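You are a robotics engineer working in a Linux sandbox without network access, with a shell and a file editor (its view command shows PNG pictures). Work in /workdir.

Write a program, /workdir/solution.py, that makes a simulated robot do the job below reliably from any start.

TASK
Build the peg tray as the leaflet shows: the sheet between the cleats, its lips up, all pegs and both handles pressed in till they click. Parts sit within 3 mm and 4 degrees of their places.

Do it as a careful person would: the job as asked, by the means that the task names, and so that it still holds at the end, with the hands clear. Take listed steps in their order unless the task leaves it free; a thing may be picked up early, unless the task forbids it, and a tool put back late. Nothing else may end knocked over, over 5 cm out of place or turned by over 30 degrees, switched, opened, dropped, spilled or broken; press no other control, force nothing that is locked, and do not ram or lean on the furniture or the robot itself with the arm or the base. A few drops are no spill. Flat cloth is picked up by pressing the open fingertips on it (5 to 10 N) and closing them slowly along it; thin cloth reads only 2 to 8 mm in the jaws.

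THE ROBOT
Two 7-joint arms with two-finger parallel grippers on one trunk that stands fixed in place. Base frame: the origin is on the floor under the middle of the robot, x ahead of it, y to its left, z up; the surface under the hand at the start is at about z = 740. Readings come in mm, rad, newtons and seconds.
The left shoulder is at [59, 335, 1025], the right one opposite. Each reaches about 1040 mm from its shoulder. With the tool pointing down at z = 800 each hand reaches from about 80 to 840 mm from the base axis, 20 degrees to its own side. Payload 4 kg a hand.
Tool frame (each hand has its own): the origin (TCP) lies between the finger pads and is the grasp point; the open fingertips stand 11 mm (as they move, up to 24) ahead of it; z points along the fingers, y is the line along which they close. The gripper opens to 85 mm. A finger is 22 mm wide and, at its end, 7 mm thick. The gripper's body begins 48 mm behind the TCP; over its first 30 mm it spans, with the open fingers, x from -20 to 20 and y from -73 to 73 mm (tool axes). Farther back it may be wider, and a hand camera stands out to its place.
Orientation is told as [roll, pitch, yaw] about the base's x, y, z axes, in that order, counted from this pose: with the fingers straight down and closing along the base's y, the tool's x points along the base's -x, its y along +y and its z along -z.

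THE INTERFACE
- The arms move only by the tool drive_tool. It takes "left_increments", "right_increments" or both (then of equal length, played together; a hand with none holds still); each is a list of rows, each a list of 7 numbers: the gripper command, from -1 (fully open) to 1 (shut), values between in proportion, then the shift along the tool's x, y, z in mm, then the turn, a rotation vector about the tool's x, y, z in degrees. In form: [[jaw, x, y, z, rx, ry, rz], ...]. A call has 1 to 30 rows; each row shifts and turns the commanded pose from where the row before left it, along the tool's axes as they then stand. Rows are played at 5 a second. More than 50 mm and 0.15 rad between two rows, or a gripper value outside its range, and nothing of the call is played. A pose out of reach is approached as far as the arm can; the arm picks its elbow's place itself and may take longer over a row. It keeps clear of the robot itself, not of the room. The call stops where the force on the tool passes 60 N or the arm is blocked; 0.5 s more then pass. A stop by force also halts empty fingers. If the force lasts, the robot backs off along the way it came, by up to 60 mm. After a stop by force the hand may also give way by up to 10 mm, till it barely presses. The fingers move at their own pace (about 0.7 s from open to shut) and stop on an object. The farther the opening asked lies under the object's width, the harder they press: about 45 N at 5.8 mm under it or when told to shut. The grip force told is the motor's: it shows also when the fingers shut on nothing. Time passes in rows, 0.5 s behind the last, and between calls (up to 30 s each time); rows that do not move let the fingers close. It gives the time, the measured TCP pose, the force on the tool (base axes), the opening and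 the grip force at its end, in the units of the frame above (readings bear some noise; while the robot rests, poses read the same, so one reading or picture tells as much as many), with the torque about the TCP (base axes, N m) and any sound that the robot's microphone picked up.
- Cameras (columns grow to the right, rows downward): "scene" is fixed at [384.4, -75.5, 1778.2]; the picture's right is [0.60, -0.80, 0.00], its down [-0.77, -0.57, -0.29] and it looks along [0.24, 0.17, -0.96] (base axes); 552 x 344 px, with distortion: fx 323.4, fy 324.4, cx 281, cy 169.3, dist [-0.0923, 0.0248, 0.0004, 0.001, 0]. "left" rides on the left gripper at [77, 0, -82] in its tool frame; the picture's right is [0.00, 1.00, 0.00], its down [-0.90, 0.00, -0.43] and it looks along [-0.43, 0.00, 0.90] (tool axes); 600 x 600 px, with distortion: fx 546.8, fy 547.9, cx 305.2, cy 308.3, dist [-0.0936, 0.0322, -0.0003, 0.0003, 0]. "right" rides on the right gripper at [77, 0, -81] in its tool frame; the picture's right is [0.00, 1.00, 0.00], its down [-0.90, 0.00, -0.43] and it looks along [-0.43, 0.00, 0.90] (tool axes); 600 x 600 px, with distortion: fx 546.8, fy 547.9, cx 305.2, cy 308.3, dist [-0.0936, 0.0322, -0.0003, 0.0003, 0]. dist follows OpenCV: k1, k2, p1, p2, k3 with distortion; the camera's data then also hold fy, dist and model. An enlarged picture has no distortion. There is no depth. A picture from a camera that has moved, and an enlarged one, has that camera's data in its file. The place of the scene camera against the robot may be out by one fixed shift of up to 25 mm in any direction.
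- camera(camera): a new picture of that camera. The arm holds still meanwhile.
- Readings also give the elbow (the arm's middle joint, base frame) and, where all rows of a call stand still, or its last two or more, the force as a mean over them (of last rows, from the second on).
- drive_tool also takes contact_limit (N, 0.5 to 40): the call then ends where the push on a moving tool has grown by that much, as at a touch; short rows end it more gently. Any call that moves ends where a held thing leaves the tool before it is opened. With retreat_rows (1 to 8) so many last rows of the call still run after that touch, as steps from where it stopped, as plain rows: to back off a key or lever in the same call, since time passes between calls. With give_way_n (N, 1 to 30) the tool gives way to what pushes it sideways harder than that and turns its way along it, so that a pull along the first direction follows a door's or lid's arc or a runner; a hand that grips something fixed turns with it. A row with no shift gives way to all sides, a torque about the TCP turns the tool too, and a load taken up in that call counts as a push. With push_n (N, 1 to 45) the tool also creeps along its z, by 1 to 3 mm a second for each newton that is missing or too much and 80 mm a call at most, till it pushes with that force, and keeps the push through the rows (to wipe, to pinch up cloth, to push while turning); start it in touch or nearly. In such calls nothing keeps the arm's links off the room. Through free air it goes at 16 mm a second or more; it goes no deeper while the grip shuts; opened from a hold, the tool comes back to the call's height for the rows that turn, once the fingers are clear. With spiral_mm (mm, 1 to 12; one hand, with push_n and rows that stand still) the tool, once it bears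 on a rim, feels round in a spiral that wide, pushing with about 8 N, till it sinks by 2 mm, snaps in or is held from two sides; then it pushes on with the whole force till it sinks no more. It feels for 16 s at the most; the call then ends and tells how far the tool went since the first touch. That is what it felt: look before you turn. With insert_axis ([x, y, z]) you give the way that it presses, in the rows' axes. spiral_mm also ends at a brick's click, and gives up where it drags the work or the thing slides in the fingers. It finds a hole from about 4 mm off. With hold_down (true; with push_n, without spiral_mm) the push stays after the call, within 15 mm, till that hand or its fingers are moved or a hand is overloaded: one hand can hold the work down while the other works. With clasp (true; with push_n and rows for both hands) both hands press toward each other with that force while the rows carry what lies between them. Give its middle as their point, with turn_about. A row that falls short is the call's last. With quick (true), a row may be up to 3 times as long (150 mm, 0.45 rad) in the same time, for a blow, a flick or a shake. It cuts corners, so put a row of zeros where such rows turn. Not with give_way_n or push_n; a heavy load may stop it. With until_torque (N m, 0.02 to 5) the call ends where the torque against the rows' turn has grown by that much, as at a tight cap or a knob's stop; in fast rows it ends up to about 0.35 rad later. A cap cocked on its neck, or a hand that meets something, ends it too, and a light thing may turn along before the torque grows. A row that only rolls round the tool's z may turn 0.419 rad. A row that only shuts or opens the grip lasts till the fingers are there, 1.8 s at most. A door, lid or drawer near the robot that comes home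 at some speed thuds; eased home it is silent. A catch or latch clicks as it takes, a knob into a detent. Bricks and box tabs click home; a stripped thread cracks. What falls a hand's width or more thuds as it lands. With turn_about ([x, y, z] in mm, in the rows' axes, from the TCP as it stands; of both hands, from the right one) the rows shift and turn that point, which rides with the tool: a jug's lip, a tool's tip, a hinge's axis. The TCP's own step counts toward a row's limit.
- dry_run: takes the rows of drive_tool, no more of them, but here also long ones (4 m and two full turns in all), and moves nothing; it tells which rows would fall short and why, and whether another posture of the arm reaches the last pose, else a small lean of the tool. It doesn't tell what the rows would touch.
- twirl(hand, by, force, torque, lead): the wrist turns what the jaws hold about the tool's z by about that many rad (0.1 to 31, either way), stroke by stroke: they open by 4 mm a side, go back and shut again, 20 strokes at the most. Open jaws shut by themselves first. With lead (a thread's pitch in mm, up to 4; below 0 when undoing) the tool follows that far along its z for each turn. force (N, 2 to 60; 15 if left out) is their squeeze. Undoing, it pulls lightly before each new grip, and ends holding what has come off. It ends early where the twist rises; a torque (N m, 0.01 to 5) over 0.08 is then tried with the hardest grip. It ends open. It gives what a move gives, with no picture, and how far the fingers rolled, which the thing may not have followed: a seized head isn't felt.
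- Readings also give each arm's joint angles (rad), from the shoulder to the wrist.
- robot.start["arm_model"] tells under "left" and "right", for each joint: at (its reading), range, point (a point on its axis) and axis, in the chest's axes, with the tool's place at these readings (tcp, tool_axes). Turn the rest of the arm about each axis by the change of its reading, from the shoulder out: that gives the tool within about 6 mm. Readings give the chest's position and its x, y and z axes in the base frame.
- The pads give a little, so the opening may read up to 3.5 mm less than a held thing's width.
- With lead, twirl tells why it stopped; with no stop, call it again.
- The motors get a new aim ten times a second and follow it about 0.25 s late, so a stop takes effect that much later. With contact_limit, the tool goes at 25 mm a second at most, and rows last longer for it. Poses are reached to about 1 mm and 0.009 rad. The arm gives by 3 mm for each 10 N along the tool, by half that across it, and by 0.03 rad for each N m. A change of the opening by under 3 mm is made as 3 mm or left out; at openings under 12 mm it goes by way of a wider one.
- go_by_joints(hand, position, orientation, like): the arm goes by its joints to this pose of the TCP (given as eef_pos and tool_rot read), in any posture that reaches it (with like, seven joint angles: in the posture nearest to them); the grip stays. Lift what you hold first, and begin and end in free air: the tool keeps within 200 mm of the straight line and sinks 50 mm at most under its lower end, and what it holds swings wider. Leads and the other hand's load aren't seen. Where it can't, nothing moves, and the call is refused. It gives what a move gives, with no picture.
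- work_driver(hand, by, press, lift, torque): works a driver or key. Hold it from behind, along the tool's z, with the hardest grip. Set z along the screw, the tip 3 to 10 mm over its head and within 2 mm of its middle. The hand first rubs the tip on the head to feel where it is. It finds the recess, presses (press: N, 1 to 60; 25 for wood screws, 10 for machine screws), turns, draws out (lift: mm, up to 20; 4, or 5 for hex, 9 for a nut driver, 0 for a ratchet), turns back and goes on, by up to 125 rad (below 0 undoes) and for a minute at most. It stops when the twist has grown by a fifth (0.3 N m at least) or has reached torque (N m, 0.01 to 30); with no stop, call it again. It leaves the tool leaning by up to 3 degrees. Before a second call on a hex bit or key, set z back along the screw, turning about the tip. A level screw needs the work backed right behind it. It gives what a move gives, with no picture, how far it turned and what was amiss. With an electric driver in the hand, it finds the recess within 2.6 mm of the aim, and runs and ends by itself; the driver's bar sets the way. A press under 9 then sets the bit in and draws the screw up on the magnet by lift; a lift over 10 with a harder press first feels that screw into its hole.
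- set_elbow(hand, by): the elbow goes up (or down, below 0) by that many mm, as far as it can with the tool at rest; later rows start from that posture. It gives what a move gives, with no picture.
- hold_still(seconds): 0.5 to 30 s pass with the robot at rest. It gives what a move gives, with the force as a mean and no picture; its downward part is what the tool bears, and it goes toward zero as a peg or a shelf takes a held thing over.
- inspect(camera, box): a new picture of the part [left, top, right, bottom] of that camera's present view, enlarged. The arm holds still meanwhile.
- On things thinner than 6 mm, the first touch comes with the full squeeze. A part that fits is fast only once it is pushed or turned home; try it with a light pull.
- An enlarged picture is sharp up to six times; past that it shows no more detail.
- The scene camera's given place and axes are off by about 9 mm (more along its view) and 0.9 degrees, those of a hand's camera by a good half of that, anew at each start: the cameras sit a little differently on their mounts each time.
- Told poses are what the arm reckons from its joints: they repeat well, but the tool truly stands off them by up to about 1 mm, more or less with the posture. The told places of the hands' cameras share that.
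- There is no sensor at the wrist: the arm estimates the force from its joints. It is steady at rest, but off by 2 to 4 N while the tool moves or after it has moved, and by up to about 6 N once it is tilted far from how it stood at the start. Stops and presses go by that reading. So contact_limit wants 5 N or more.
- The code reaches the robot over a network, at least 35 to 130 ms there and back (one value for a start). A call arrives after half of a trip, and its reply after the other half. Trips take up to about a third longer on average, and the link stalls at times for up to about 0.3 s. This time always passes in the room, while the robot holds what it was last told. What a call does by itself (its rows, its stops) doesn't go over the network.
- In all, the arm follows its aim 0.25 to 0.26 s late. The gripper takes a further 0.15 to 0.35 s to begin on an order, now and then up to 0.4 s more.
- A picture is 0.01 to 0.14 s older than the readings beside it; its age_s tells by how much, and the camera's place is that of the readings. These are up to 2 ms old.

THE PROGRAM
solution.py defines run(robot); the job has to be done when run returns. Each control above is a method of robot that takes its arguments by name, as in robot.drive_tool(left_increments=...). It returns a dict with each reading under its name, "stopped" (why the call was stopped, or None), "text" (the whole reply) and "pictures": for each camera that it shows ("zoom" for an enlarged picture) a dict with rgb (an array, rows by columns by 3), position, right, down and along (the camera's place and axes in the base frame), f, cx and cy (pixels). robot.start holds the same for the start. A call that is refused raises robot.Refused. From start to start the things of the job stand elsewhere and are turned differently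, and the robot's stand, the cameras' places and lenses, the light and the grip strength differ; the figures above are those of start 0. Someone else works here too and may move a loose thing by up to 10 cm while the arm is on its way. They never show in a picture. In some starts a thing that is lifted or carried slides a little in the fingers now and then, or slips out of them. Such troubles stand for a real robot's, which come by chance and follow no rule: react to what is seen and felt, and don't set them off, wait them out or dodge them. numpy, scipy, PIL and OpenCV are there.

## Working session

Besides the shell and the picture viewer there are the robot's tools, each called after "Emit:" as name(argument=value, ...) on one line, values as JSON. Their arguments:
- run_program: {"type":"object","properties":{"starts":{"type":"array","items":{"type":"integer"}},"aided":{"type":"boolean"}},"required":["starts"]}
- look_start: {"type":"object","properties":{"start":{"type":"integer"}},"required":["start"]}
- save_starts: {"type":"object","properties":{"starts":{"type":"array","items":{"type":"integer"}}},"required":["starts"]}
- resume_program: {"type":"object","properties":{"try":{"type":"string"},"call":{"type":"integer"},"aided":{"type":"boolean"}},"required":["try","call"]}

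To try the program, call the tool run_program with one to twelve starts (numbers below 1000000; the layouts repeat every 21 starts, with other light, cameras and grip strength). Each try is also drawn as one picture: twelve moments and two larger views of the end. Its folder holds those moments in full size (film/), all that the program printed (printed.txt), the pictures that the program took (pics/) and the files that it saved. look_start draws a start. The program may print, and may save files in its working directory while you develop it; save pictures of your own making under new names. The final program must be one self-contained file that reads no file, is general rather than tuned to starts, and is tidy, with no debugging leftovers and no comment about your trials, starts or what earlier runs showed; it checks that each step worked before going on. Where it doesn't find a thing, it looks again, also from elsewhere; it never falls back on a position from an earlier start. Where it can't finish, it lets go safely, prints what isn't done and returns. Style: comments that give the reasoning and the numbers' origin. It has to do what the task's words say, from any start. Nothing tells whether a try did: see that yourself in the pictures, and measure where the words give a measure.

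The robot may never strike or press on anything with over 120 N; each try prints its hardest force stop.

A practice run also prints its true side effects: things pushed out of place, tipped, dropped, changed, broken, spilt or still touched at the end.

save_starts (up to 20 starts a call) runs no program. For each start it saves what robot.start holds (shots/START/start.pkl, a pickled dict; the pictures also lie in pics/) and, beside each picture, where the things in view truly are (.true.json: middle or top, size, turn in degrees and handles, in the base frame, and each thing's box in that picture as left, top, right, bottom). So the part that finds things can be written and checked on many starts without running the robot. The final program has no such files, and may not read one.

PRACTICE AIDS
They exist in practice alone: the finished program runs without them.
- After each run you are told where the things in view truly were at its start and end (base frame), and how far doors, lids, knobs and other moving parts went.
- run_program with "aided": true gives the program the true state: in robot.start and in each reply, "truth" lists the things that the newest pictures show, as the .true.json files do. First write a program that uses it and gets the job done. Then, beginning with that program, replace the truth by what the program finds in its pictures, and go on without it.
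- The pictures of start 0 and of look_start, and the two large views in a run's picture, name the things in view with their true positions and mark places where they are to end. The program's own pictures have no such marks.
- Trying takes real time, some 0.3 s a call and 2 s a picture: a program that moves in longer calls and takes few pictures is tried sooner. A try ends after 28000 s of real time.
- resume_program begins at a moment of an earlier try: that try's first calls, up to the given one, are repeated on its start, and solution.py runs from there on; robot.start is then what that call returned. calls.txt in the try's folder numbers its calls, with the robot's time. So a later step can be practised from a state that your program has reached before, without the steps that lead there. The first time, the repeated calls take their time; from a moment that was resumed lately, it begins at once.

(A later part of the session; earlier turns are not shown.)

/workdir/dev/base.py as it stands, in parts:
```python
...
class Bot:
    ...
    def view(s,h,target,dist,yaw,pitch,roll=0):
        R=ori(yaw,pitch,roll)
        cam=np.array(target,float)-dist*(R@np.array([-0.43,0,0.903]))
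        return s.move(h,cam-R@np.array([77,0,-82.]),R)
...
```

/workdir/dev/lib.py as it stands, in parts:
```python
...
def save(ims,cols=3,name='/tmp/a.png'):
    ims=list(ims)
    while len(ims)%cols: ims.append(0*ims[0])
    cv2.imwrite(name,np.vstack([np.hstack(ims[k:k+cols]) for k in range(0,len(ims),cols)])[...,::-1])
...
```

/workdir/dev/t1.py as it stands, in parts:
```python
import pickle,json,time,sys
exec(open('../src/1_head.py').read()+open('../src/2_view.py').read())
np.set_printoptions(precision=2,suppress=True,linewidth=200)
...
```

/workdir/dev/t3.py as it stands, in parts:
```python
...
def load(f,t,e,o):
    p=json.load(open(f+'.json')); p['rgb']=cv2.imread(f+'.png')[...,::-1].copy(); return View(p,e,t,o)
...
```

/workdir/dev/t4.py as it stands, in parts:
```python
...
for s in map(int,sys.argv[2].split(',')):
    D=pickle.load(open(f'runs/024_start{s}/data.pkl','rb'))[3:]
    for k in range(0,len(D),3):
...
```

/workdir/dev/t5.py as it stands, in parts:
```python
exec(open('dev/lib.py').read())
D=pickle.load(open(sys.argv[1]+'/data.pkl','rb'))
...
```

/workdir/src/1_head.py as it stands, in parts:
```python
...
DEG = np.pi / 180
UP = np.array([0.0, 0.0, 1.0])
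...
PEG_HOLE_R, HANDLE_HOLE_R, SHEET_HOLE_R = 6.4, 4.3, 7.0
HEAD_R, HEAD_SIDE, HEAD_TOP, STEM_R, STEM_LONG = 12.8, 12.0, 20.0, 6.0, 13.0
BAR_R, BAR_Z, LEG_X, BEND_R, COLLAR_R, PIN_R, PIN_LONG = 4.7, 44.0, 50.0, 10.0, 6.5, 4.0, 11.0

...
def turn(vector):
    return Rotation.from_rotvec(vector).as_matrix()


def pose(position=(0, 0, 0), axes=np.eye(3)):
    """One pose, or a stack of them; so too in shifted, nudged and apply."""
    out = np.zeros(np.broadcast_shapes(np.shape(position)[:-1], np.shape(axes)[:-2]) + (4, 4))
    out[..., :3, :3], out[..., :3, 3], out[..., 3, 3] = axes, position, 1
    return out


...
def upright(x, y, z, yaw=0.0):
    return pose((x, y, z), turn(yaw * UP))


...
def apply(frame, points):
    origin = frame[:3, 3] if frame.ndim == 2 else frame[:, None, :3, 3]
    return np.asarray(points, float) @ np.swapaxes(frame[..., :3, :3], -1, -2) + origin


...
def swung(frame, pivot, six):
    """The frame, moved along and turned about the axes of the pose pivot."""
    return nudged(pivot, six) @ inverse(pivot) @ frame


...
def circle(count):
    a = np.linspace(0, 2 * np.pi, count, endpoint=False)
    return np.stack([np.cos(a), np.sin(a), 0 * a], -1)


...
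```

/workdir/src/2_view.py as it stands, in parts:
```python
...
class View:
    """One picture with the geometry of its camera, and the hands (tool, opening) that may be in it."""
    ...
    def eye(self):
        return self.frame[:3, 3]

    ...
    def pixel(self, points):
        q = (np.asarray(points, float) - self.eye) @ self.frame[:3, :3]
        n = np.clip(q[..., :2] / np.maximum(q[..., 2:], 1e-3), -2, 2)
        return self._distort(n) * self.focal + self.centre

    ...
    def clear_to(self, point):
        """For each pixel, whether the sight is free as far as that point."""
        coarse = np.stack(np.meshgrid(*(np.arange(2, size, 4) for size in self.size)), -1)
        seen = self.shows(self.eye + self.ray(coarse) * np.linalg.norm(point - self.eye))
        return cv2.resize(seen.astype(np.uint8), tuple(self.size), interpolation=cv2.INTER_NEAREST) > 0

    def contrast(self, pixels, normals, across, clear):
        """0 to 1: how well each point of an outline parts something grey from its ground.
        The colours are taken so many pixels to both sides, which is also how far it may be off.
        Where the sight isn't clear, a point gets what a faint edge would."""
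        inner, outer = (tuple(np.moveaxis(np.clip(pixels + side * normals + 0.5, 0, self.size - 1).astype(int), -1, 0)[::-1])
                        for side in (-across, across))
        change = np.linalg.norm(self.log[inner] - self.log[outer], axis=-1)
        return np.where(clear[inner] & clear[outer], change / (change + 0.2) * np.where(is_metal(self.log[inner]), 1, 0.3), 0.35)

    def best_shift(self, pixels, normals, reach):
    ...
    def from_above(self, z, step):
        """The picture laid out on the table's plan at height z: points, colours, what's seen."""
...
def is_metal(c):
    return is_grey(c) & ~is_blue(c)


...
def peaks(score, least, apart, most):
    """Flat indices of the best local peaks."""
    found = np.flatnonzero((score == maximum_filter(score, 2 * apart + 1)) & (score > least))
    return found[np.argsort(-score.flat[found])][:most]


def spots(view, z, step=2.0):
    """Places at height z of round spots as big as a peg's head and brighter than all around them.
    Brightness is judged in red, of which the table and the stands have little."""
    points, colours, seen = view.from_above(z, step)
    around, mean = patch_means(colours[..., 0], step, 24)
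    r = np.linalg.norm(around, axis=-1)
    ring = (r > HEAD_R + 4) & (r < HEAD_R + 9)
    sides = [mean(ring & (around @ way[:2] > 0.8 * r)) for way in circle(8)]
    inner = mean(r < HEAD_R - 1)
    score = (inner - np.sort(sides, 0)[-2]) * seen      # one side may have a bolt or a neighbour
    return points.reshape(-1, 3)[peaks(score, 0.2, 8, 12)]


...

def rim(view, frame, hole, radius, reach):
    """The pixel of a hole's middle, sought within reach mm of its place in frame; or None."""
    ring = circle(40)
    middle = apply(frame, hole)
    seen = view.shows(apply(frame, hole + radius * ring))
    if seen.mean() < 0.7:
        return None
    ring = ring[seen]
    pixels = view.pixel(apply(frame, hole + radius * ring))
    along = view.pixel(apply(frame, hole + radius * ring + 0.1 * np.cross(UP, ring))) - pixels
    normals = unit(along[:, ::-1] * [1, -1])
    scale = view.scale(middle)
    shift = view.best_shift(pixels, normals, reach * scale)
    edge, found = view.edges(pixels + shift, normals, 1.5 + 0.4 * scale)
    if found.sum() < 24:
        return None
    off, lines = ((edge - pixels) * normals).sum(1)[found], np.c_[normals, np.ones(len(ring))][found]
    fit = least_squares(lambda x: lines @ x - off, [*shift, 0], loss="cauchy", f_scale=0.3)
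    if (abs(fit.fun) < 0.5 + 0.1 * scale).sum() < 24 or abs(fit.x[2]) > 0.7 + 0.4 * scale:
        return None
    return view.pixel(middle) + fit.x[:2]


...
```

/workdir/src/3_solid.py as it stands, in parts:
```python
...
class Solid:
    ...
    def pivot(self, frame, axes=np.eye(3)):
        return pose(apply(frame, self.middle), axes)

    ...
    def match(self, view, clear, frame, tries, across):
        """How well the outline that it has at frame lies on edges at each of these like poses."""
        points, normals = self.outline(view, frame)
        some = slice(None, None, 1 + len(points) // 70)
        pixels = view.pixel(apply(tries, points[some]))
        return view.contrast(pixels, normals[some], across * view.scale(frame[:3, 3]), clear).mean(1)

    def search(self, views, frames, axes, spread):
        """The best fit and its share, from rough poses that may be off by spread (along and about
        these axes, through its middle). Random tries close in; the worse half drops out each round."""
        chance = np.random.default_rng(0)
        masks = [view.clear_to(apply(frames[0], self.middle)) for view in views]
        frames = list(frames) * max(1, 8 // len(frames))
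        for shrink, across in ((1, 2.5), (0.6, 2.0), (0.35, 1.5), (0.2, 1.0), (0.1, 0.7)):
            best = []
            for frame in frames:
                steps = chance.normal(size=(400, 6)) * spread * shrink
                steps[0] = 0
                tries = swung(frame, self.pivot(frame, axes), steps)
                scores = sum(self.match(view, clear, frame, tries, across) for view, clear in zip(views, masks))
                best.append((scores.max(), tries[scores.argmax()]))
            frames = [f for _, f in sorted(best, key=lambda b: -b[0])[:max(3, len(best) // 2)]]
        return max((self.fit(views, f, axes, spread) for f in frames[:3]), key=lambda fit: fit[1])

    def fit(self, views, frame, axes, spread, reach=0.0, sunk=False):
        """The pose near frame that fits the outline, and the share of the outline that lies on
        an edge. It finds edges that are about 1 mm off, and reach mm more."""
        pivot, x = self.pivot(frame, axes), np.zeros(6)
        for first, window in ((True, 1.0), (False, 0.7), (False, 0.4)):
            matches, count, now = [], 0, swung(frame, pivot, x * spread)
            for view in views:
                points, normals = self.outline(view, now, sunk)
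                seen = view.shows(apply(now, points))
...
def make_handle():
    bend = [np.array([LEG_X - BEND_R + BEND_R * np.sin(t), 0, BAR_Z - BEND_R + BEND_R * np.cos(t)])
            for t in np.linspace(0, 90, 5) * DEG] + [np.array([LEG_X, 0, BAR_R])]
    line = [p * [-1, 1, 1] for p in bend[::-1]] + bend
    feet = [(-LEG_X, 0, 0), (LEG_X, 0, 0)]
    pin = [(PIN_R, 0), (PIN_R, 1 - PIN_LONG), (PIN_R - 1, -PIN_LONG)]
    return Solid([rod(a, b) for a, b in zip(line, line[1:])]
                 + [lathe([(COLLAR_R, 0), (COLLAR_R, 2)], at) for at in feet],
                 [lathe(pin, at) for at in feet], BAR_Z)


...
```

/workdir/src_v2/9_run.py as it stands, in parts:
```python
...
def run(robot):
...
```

View /tmp/a.png

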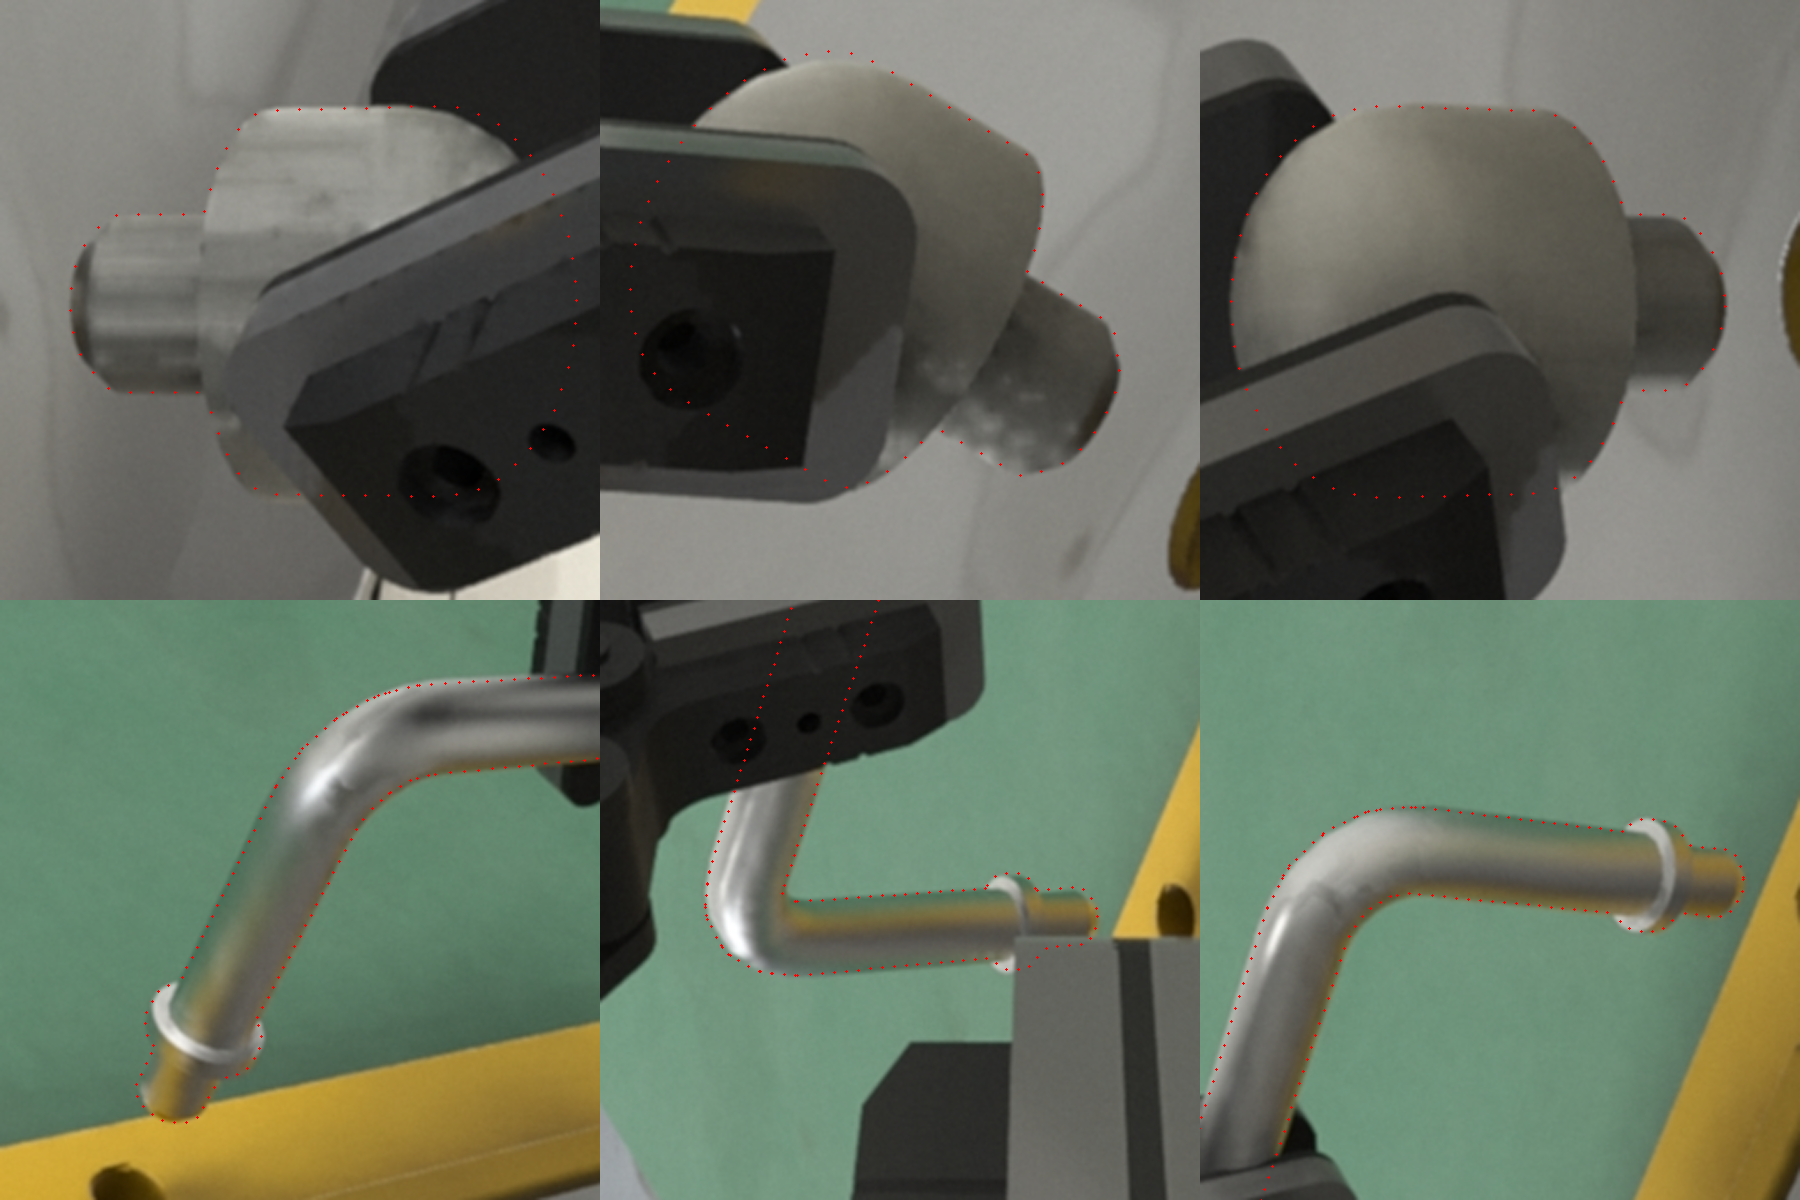

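```bash
cd /workdir; python3 - <<'E'
s=open('src/1_head.py').read()
s=s.replace("HEAD_R, HEAD_SIDE, HEAD_TOP, STEM_R, STEM_LONG = 12.8, 12.0, 20.0, 6.0, 13.0","HEAD_R, HEAD_SIDE, HEAD_TOP, STEM_R, STEM_LONG = 12.9, 10.5, 20.0, 6.0, 13.0")
s=s.replace("= 4.7, 44.0, 50.0, 10.0, 6.5, 4.0, 11.0","= 4.9, 44.0, 50.0, 10.0, 6.5, 4.0, 11.0")
open('src/1_head.py','w').write(s)
s=open('src/3_solid.py').read()
s=s.replace("(COLLAR_R, 2)","(COLLAR_R, 3)")
a=s.index('    def search(self'); b=s.index('    def fit(self')
s=s[:a]+'''    def search(self, views, frames, axes, spread):
        """The best fit and its share, from rough poses that may be off by spread (along and about
        these axes, through its middle). Random tries close in; the worse half drops out each round."""
        chance = np.random.default_rng(0)
        masks = [view.clear_to(apply(frames[0], self.middle)) for view in views]
        runs = [(0, frame, frame, np.zeros(6)) for frame in frames] * max(1, 8 // len(frames))
        for shrink, across in ((1, 2.5), (0.6, 2.0), (0.35, 1.5), (0.2, 1.0), (0.1, 0.7)):
            for k, (_, now, rough, x) in enumerate(runs):
                xs = np.vstack([x, x + shrink * chance.normal(size=(400, 6))])
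                tries = swung(rough, self.pivot(rough, axes), xs * spread)
                scores = np.mean([self.match(*seen, now, tries, across) for seen in zip(views, masks)], 0)
                scores -= 0.003 * (xs ** 2).sum(1)      # of two like matches, the nearer one wins
                runs[k] = scores.max(), tries[scores.argmax()], rough, xs[scores.argmax()]
            runs = sorted(runs, key=lambda run: -run[0])[:max(3, len(runs) // 2)]
        return max((self.fit(views, run[1], axes, spread) for run in runs[:3]), key=lambda fit: fit[1])

'''+s[b:]
open('src/3_solid.py','w').write(s)
E
python3 dev/t5.py runs/026_start4 | cut -c1-220; python3 - <<'E'
import pickle,glob,collections
c=collections.Counter()
for f in glob.glob('/workdir/runs/024_start*/data.pkl'):
    D=pickle.load(open(f,'rb'))[3::3]
    for d in D: c[(d['point']['name'][-6:],round(d['point']['tilt']/10)*10)]+=1
print(sorted(c.items()))
E
```

```text
peg -45 0 [-0.25 -1.81] [ 0.05 -1.7 ] | [-0.15 -0.96 14.53] t0.7 s0.73 | [-0.12 -0.91 14.54] t0.9 s0.77 | [-0.15 -0.96 14.53] t0.7 s0.75 | [-0.17 -0.98 14.52] t0.6 s0.71 0.4s
peg -45 20 [-0.25 -1.81] [-0.93 -1.29] | [-0.08 -0.84 14.29] t0.6 s0.67 | [ 0.66  1.92 12.5 ] t0.6 s0.58 | [-0.17 -0.93 14.45] t0.5 s0.60 | [-0.06 -0.81 14.27] t0.6 s0.68 0.5s
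peg -45 45 [-0.25 -1.81] [-0.86 -1.01] | [-0.58  1.64 12.66] t0.7 s0.54 | [ 0.04 -0.9  14.34] t1.0 s0.60 | [-0.64  2.4  12.17] t0.8 s0.51 | [-0.55  2.21 12.39] t0.4 s0.59 0.4s
peg -45 45 [-0.25 -1.81] [-0.68 -1.1 ] | [-0.07 -0.91 14.48] t0.6 s0.70 | [-0.05 -0.86 14.29] t0.8 s0.71 | [-0.09 -0.91 14.43] t0.5 s0.71 | [-0.08 -0.92 14.47] t0.5 s0.68 0.4s
peg -45 70 [-0.25 -1.81] [-0.64 -0.99] | [-1.04  0.11 13.7 ] t0.7 s0.57 | [-0.2  -0.87 14.45] t0.6 s0.66 | [-1.47  0.9  13.11] t0.6 s0.56 | [-1.38  0.86 13.18] t0.5 s0.57 0.4s
peg -20 20 [-1.23 -2.  ] [-0.93 -1.29] | [-0.12 -0.91 14.45] t0.4 s0.82 | [-0.13 -0.92 14.45] t0.4 s0.82 | [-0.12 -0.95 14.42] t0.5 s0.79 | [-0.13 -0.87 14.46] t0.5 s0.82 0.4s
peg -20 45 [-1.23 -2.  ] [-0.86 -1.01] | [-0.02 -0.82 14.41] t0.8 s0.78 | [-0.11 -0.93 14.41] t0.4 s0.73 | [-0.06 -0.86 14.41] t0.5 s0.76 | [-0.05 -0.85 14.41] t0.6 s0.76 0.4s
peg -20 45 [-1.23 -2.  ] [-0.68 -1.1 ] | [-0.07 -0.88 14.44] t0.4 s0.82 | [-0.08 -0.95 14.42] t0.6 s0.79 | [-0.04 -0.76 14.47] t1.0 s0.85 | [-0.08 -0.89 14.43] t0.4 s0.81 0.4s
peg -20 70 [-1.23 -2.  ] [-0.64 -0.99] | [-0.16 -0.93 14.45] t0.3 s0.79 | [-0.12 -0.86 14.44] t0.4 s0.82 | [-0.13 -0.86 14.44] t0.4 s0.82 | [-0.16 -0.94 14.45] t0.3 s0.77 0.4s
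peg 0 45 [ 0.05 -1.7 ] [-0.86 -1.01] | [-0.17 -0.92 14.45] t0.1 s0.80 | [-0.16 -0.91 14.45] t0.1 s0.81 | [-0.14 -0.87 14.45] t0.2 s0.81 | [-0.13 -0.86 14.46] t0.3 s0.81 0.4s
peg 0 45 [ 0.05 -1.7 ] [-0.68 -1.1 ] | [-0.1  -0.83 14.46] t0.3 s0.88 | [-0.11 -0.85 14.45] t0.2 s0.88 | [-0.11 -0.85 14.45] t0.2 s0.88 | [-0.1  -0.84 14.45] t0.2 s0.88 0.4s
peg 0 70 [ 0.05 -1.7 ] [-0.64 -0.99] | [-0.21 -0.98 14.48] t0.2 s0.84 | [-0.08 -0.72 14.5 ] t1.0 s0.85 | [-0.17 -0.91 14.48] t0.1 s0.86 | [-0.17 -0.9  14.48] t0.2 s0.87 0.4s
peg 20 70 [-0.93 -1.29] [-0.64 -0.99] | [-0.27 -0.83 14.46] t0.2 s0.82 | [-0.26 -0.77 14.46] t0.4 s0.86 | [-0.29 -0.89 14.47] t0.2 s0.80 | [-0.25 -0.75 14.46] t0.5 s0.88 0.4s
handle -45 70 [-1.63 -0.16] [-1.07 -1.15] | [-0.03  1.18 13.53] t0.4 s0.73 | [-0.02  1.18 13.53] t0.4 s0.73 | [-0.03  1.18 13.53] t0.4 s0.73 | [-0.03  1.19 13.53] t0.5 s0.73 0.8s
handle -20 70 [-2.37 -1.  ] [-1.07 -1.15] | [ 0.16  1.1  13.73] t0.1 s0.66 | [ 0.16  1.1  13.73] t0.1 s0.67 | [ 0.16  1.09 13.72] t0.1 s0.66 | [ 0.16  1.1  13.73] t0.1 s0.67 0.8s
[(('handle', 0), 2), (('handle', 70), 1), (('handle', 80), 1), (('handle', 90), 6), (('handle', 110), 2), (('handle', 120), 1), (('handle', 150), 1), (('ng peg', 0), 1), (('ng peg', 60), 5), (('ng peg', 80), 1), (('ng peg', 90), 19), (('ng peg', 100), 1), (('ng peg', 110), 1), (('ng peg', 130), 4), (('ng peg', 160), 10), (('ng peg', 180), 2)]
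```

```bash
cd /workdir; python3 - <<'E'
import pickle,numpy as np,glob
for i in range(20):
    s=pickle.load(open(f'shots/{i}/start.pkl','rb')); p=s['pictures']['scene']; print(i,p['position'],np.round(p['along'],2),np.round(p['right'],2),p['f'],p['rgb'].shape)
E
ls runs/022_start23/pics | grep scene
```

```text
0 [ 384.4  -75.5 1778.2] [ 0.24  0.17 -0.96] [ 0.6 -0.8  0. ] 323.4 (344, 552, 3)
1 [ 154.1  106.  2123.1] [ 0.32  0.08 -0.95] [ 0.24 -0.97  0.  ] 429.6 (344, 552, 3)
2 [ 398.2  175.9 1780.9] [ 0.25 -0.09 -0.96] [-0.34 -0.94  0.  ] 429.6 (344, 552, 3)
3 [ 208.7  405.5 2177.5] [ 0.34 -0.14 -0.93] [-0.38 -0.92  0.  ] 429.6 (344, 552, 3)
4 [ 242.8 -856.  1655.1] [ 0.33  0.7  -0.63] [ 0.9  -0.43  0.  ] 429.6 (344, 552, 3)
5 [ 295.2  220.9 1791. ] [ 0.37 -0.21 -0.9 ] [-0.49 -0.87  0.  ] 407.7 (344, 552, 3)
6 [ 372.   176.2 1828.9] [ 0.23  0.01 -0.97] [ 0.03 -1.    0.  ] 365.6 (344, 552, 3)
7 [ 472.7  183.5 1816.9] [ 0.14  0.01 -0.99] [ 0.04 -1.    0.  ] 343.2 (344, 552, 3)
8 [ 370.1  -71.6 2175.8] [ 0.22  0.1  -0.97] [ 0.42 -0.91  0.  ] 401.0 (344, 552, 3)
9 [ 323.6  174.6 1817.5] [ 0.29  0.01 -0.96] [ 0.02 -1.    0.  ] 390.3 (344, 552, 3)
10 [ 482.6  229.9 1817.3] [ 0.12 -0.12 -0.99] [-0.72 -0.7   0.  ] 418.2 (344, 552, 3)
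11 [ 466.2   67.7 1820.9] [ 0.18  0.02 -0.98] [ 0.12 -0.99  0.  ] 331.2 (344, 552, 3)
12 [ 503.6  378.6 1852.9] [ 0.1  -0.16 -0.98] [-0.85 -0.53  0.  ] 370.4 (344, 552, 3)
13 [ 121.5   99.  2091.3] [ 0.38  0.04 -0.93] [ 0.11 -0.99  0.  ] 429.6 (344, 552, 3)
14 [ 314.4   40.6 1753. ] [ 0.29  0.09 -0.95] [ 0.31 -0.95  0.  ] 332.5 (344, 552, 3)
15 [ 420.9  -14.3 1862. ] [ 0.16  0.03 -0.99] [ 0.2  -0.98  0.  ] 359.9 (344, 552, 3)
16 [ 304.4  185.9 1879. ] [ 0.27  0.03 -0.96] [ 0.1 -1.   0. ] 384.0 (344, 552, 3)
17 [ 233.5  130.3 2120. ] [ 0.28  0.08 -0.96] [ 0.28 -0.96  0.  ] 429.6 (344, 552, 3)
18 [ 460.1  233.2 1852.1] [ 0.17 -0.03 -0.98] [-0.17 -0.99  0.  ] 423.4 (344, 552, 3)
19 [ 456.7  423.9 1802.3] [ 0.13 -0.24 -0.96] [-0.89 -0.46  0.  ] 363.3 (344, 552, 3)
000_scene.json
000_scene.png
166_scene.json
166_scene.png
189_scene.json
189_scene.png
```

```bash
cd /workdir; python3 - <<'E'
s=open('src/2_view.py').read()
a=s.index('def spots('); b=s.index('def rim(')
s=s[:a]+'''def parting(inner, outer):
    """0 to 1: how well two colours tell of the edge of something grey."""
    change = np.linalg.norm(inner - outer, axis=-1)
    return change / (change + 0.2) * np.where(is_metal(inner), 1, 0.3)


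def beside(colours, step, offset):
    """For each point of a plan picture, the colour that lies so many mm from it."""
    return cv2.warpAffine(colours, np.c_[np.eye(2), -offset[:2] / step], colours.shape[1::-1],
                          borderMode=cv2.BORDER_REPLICATE)


def spots(view, z, step=2.0):
    """Scores and poses at height z of grey spots as big as a peg's head, which is about
    as round from the side as from above."""
    points, colours, seen = view.from_above(z, step)
    edges = np.sort([parting(beside(colours, step, 8.5 * way), beside(colours, step, 16 * way))
                     for way in circle(16)], 0)
    score = edges[2:10].mean(0) * seen * is_metal(colours)      # a spot has an edge all round, but for its stem
    return [(score.flat[k], pose(points.reshape(-1, 3)[k])) for k in peaks(score, 0.3, 8, 20)]


def bars(view, z, step=2.0):
    """Scores and poses at height z of grey, straight bars as long and thick as a handle's."""
    points, colours, seen = view.from_above(z, step)
    yaws, fits = np.arange(0, 180, 3) * DEG, []
    for yaw in yaws:
        along, across = turn(yaw * UP).T[:2]
        left, right = (beside(colours, step, side * across) for side in (-8.5, 8.5))
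        ridge = np.minimum(parting(colours, left), parting(colours, right))
        ridge = ridge.astype(np.float32)
        fits.append(np.mean([beside(ridge, step, at * along) for at in range(-44, 45, 4)], 0))
    best, score = np.argmax(fits, 0), np.max(fits, 0) * seen
    return [(score.flat[k], upright(*points.reshape(-1, 3)[k], yaws[best.flat[k]])) for k in peaks(score, 0.35, 10, 20)]


'''+s[b:]
s=s.replace('''        change = np.linalg.norm(self.log[inner] - self.log[outer], axis=-1)
        return np.where(clear[inner] & clear[outer], change / (change + 0.2) * np.where(is_metal(self.log[inner]), 1, 0.3), 0.35)
''','''        return np.where(clear[inner] & clear[outer], parting(self.log[inner], self.log[outer]), 0.35)
''')
open('src/2_view.py','w').write(s)
E
cat > dev/t6.py <<'E'
exec(open('dev/lib.py').read())
ims=[]
for s in (0,1,4,5,6,7,8,10):
    D=pickle.load(open(f'runs/024_start{s}/data.pkl','rb'))
    T=[d['point'] for d in D[3::3]]; best={}; false={'peg':[],'handle':[]}
    for d in D[:3]:
        v=View(d['pic'],d['err'],[(d['tool'],85)]); im=v.rgb.astype(np.uint8).copy()
        for name,det in (('peg',spots),('handle',bars)):
            for sc,f in det(v,762):
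                px=v.pixel(f[:3,3]); hit=[i for i,t in enumerate(T) if name in t['name'] and np.linalg.norm(v.pixel(np.array(t['centre'],float))-px)<(14 if name=='peg' else 45)]
                if hit: best[hit[0]]=max(best.get(hit[0],0),sc)
                else: false[name].append(round(float(sc),2))
                col=(0,255,0) if hit else (255,0,0); p=tuple(px.astype(int))
                if name=='peg': cv2.circle(im,p,20,col,1)
                else: cv2.line(im,*[tuple(v.pixel(apply(f,[x,0,0])).astype(int)) for x in (-44,44)],col,1)
                cv2.putText(im,'%d'%(sc*100),(p[0]+10,p[1]-12),0,.5,col,1)
        ims.append(im)
    for name in false: print(s,name,[round(float(best.get(i,0)),2) for i,t in enumerate(T) if name in t['name']],'false',sorted(false[name])[::-1][:10])
k=int(sys.argv[1]); save(ims[k:k+6],3)
E
python3 dev/t6.py 0
```

```text
0 peg [0.79, 0.0, 0.73, 0.8, 0.87, 0.88] false [0.73, 0.68, 0.64, 0.64, 0.63, 0.62, 0.61, 0.6, 0.58, 0.57]
0 handle [0.84, 0.82] false [0.79, 0.77, 0.74, 0.7, 0.7, 0.67, 0.63, 0.62, 0.61, 0.55]
1 peg [0.68, 0.74, 0.84, 0.83, 0.75, 0.86] false [0.72, 0.7, 0.68, 0.6, 0.59, 0.57, 0.54, 0.54, 0.54, 0.51]
1 handle [0.78, 0.9] false [0.77, 0.69, 0.69, 0.66, 0.65, 0.6, 0.55, 0.53, 0.49, 0.47]
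4 peg [0.0, 0.67, 0.89] false [0.87, 0.86, 0.85, 0.85, 0.82, 0.81, 0.79, 0.77, 0.74, 0.73]
4 handle [] false [0.9, 0.9, 0.86, 0.75, 0.75, 0.74, 0.73, 0.72, 0.71, 0.66]
5 peg [0.85, 0.79, 0.83, 0.86, 0.82] false [0.72, 0.72, 0.69, 0.68, 0.64, 0.64, 0.62, 0.61, 0.6, 0.53]
5 handle [0.7, 0.78] false [0.77, 0.74, 0.74, 0.73, 0.72, 0.71, 0.71, 0.64, 0.63, 0.63]
6 peg [0.67, 0.64, 0.78, 0.82, 0.88, 0.87] false [0.73, 0.71, 0.69, 0.65, 0.63, 0.54, 0.5, 0.5, 0.49, 0.49]
6 handle [0.89, 0.87] false [0.75, 0.69, 0.65, 0.65, 0.57, 0.56, 0.56, 0.54, 0.52, 0.52]
7 peg [0.69, 0.65, 0.83, 0.81, 0.86, 0.88] false [0.78, 0.54, 0.54, 0.53, 0.52, 0.5, 0.5, 0.48, 0.48, 0.47]
7 handle [0.85, 0.88] false [0.73, 0.71, 0.69, 0.69, 0.67, 0.66, 0.64, 0.62, 0.59, 0.59]
8 peg [0.69, 0.76, 0.84, 0.81, 0.87, 0.86] false [0.68, 0.67, 0.66, 0.66, 0.66, 0.65, 0.64, 0.61, 0.6, 0.57]
8 handle [0.87, 0.91] false [0.76, 0.74, 0.74, 0.71, 0.7, 0.69, 0.65, 0.65, 0.61, 0.61]
10 peg [0.65, 0.65, 0.84, 0.86, 0.87, 0.86] false [0.71, 0.7, 0.69, 0.68, 0.68, 0.65, 0.64, 0.62, 0.6, 0.6]
10 handle [0.89, 0.9] false [0.71, 0.71, 0.7, 0.67, 0.64, 0.63, 0.62, 0.62, 0.57, 0.55]
```

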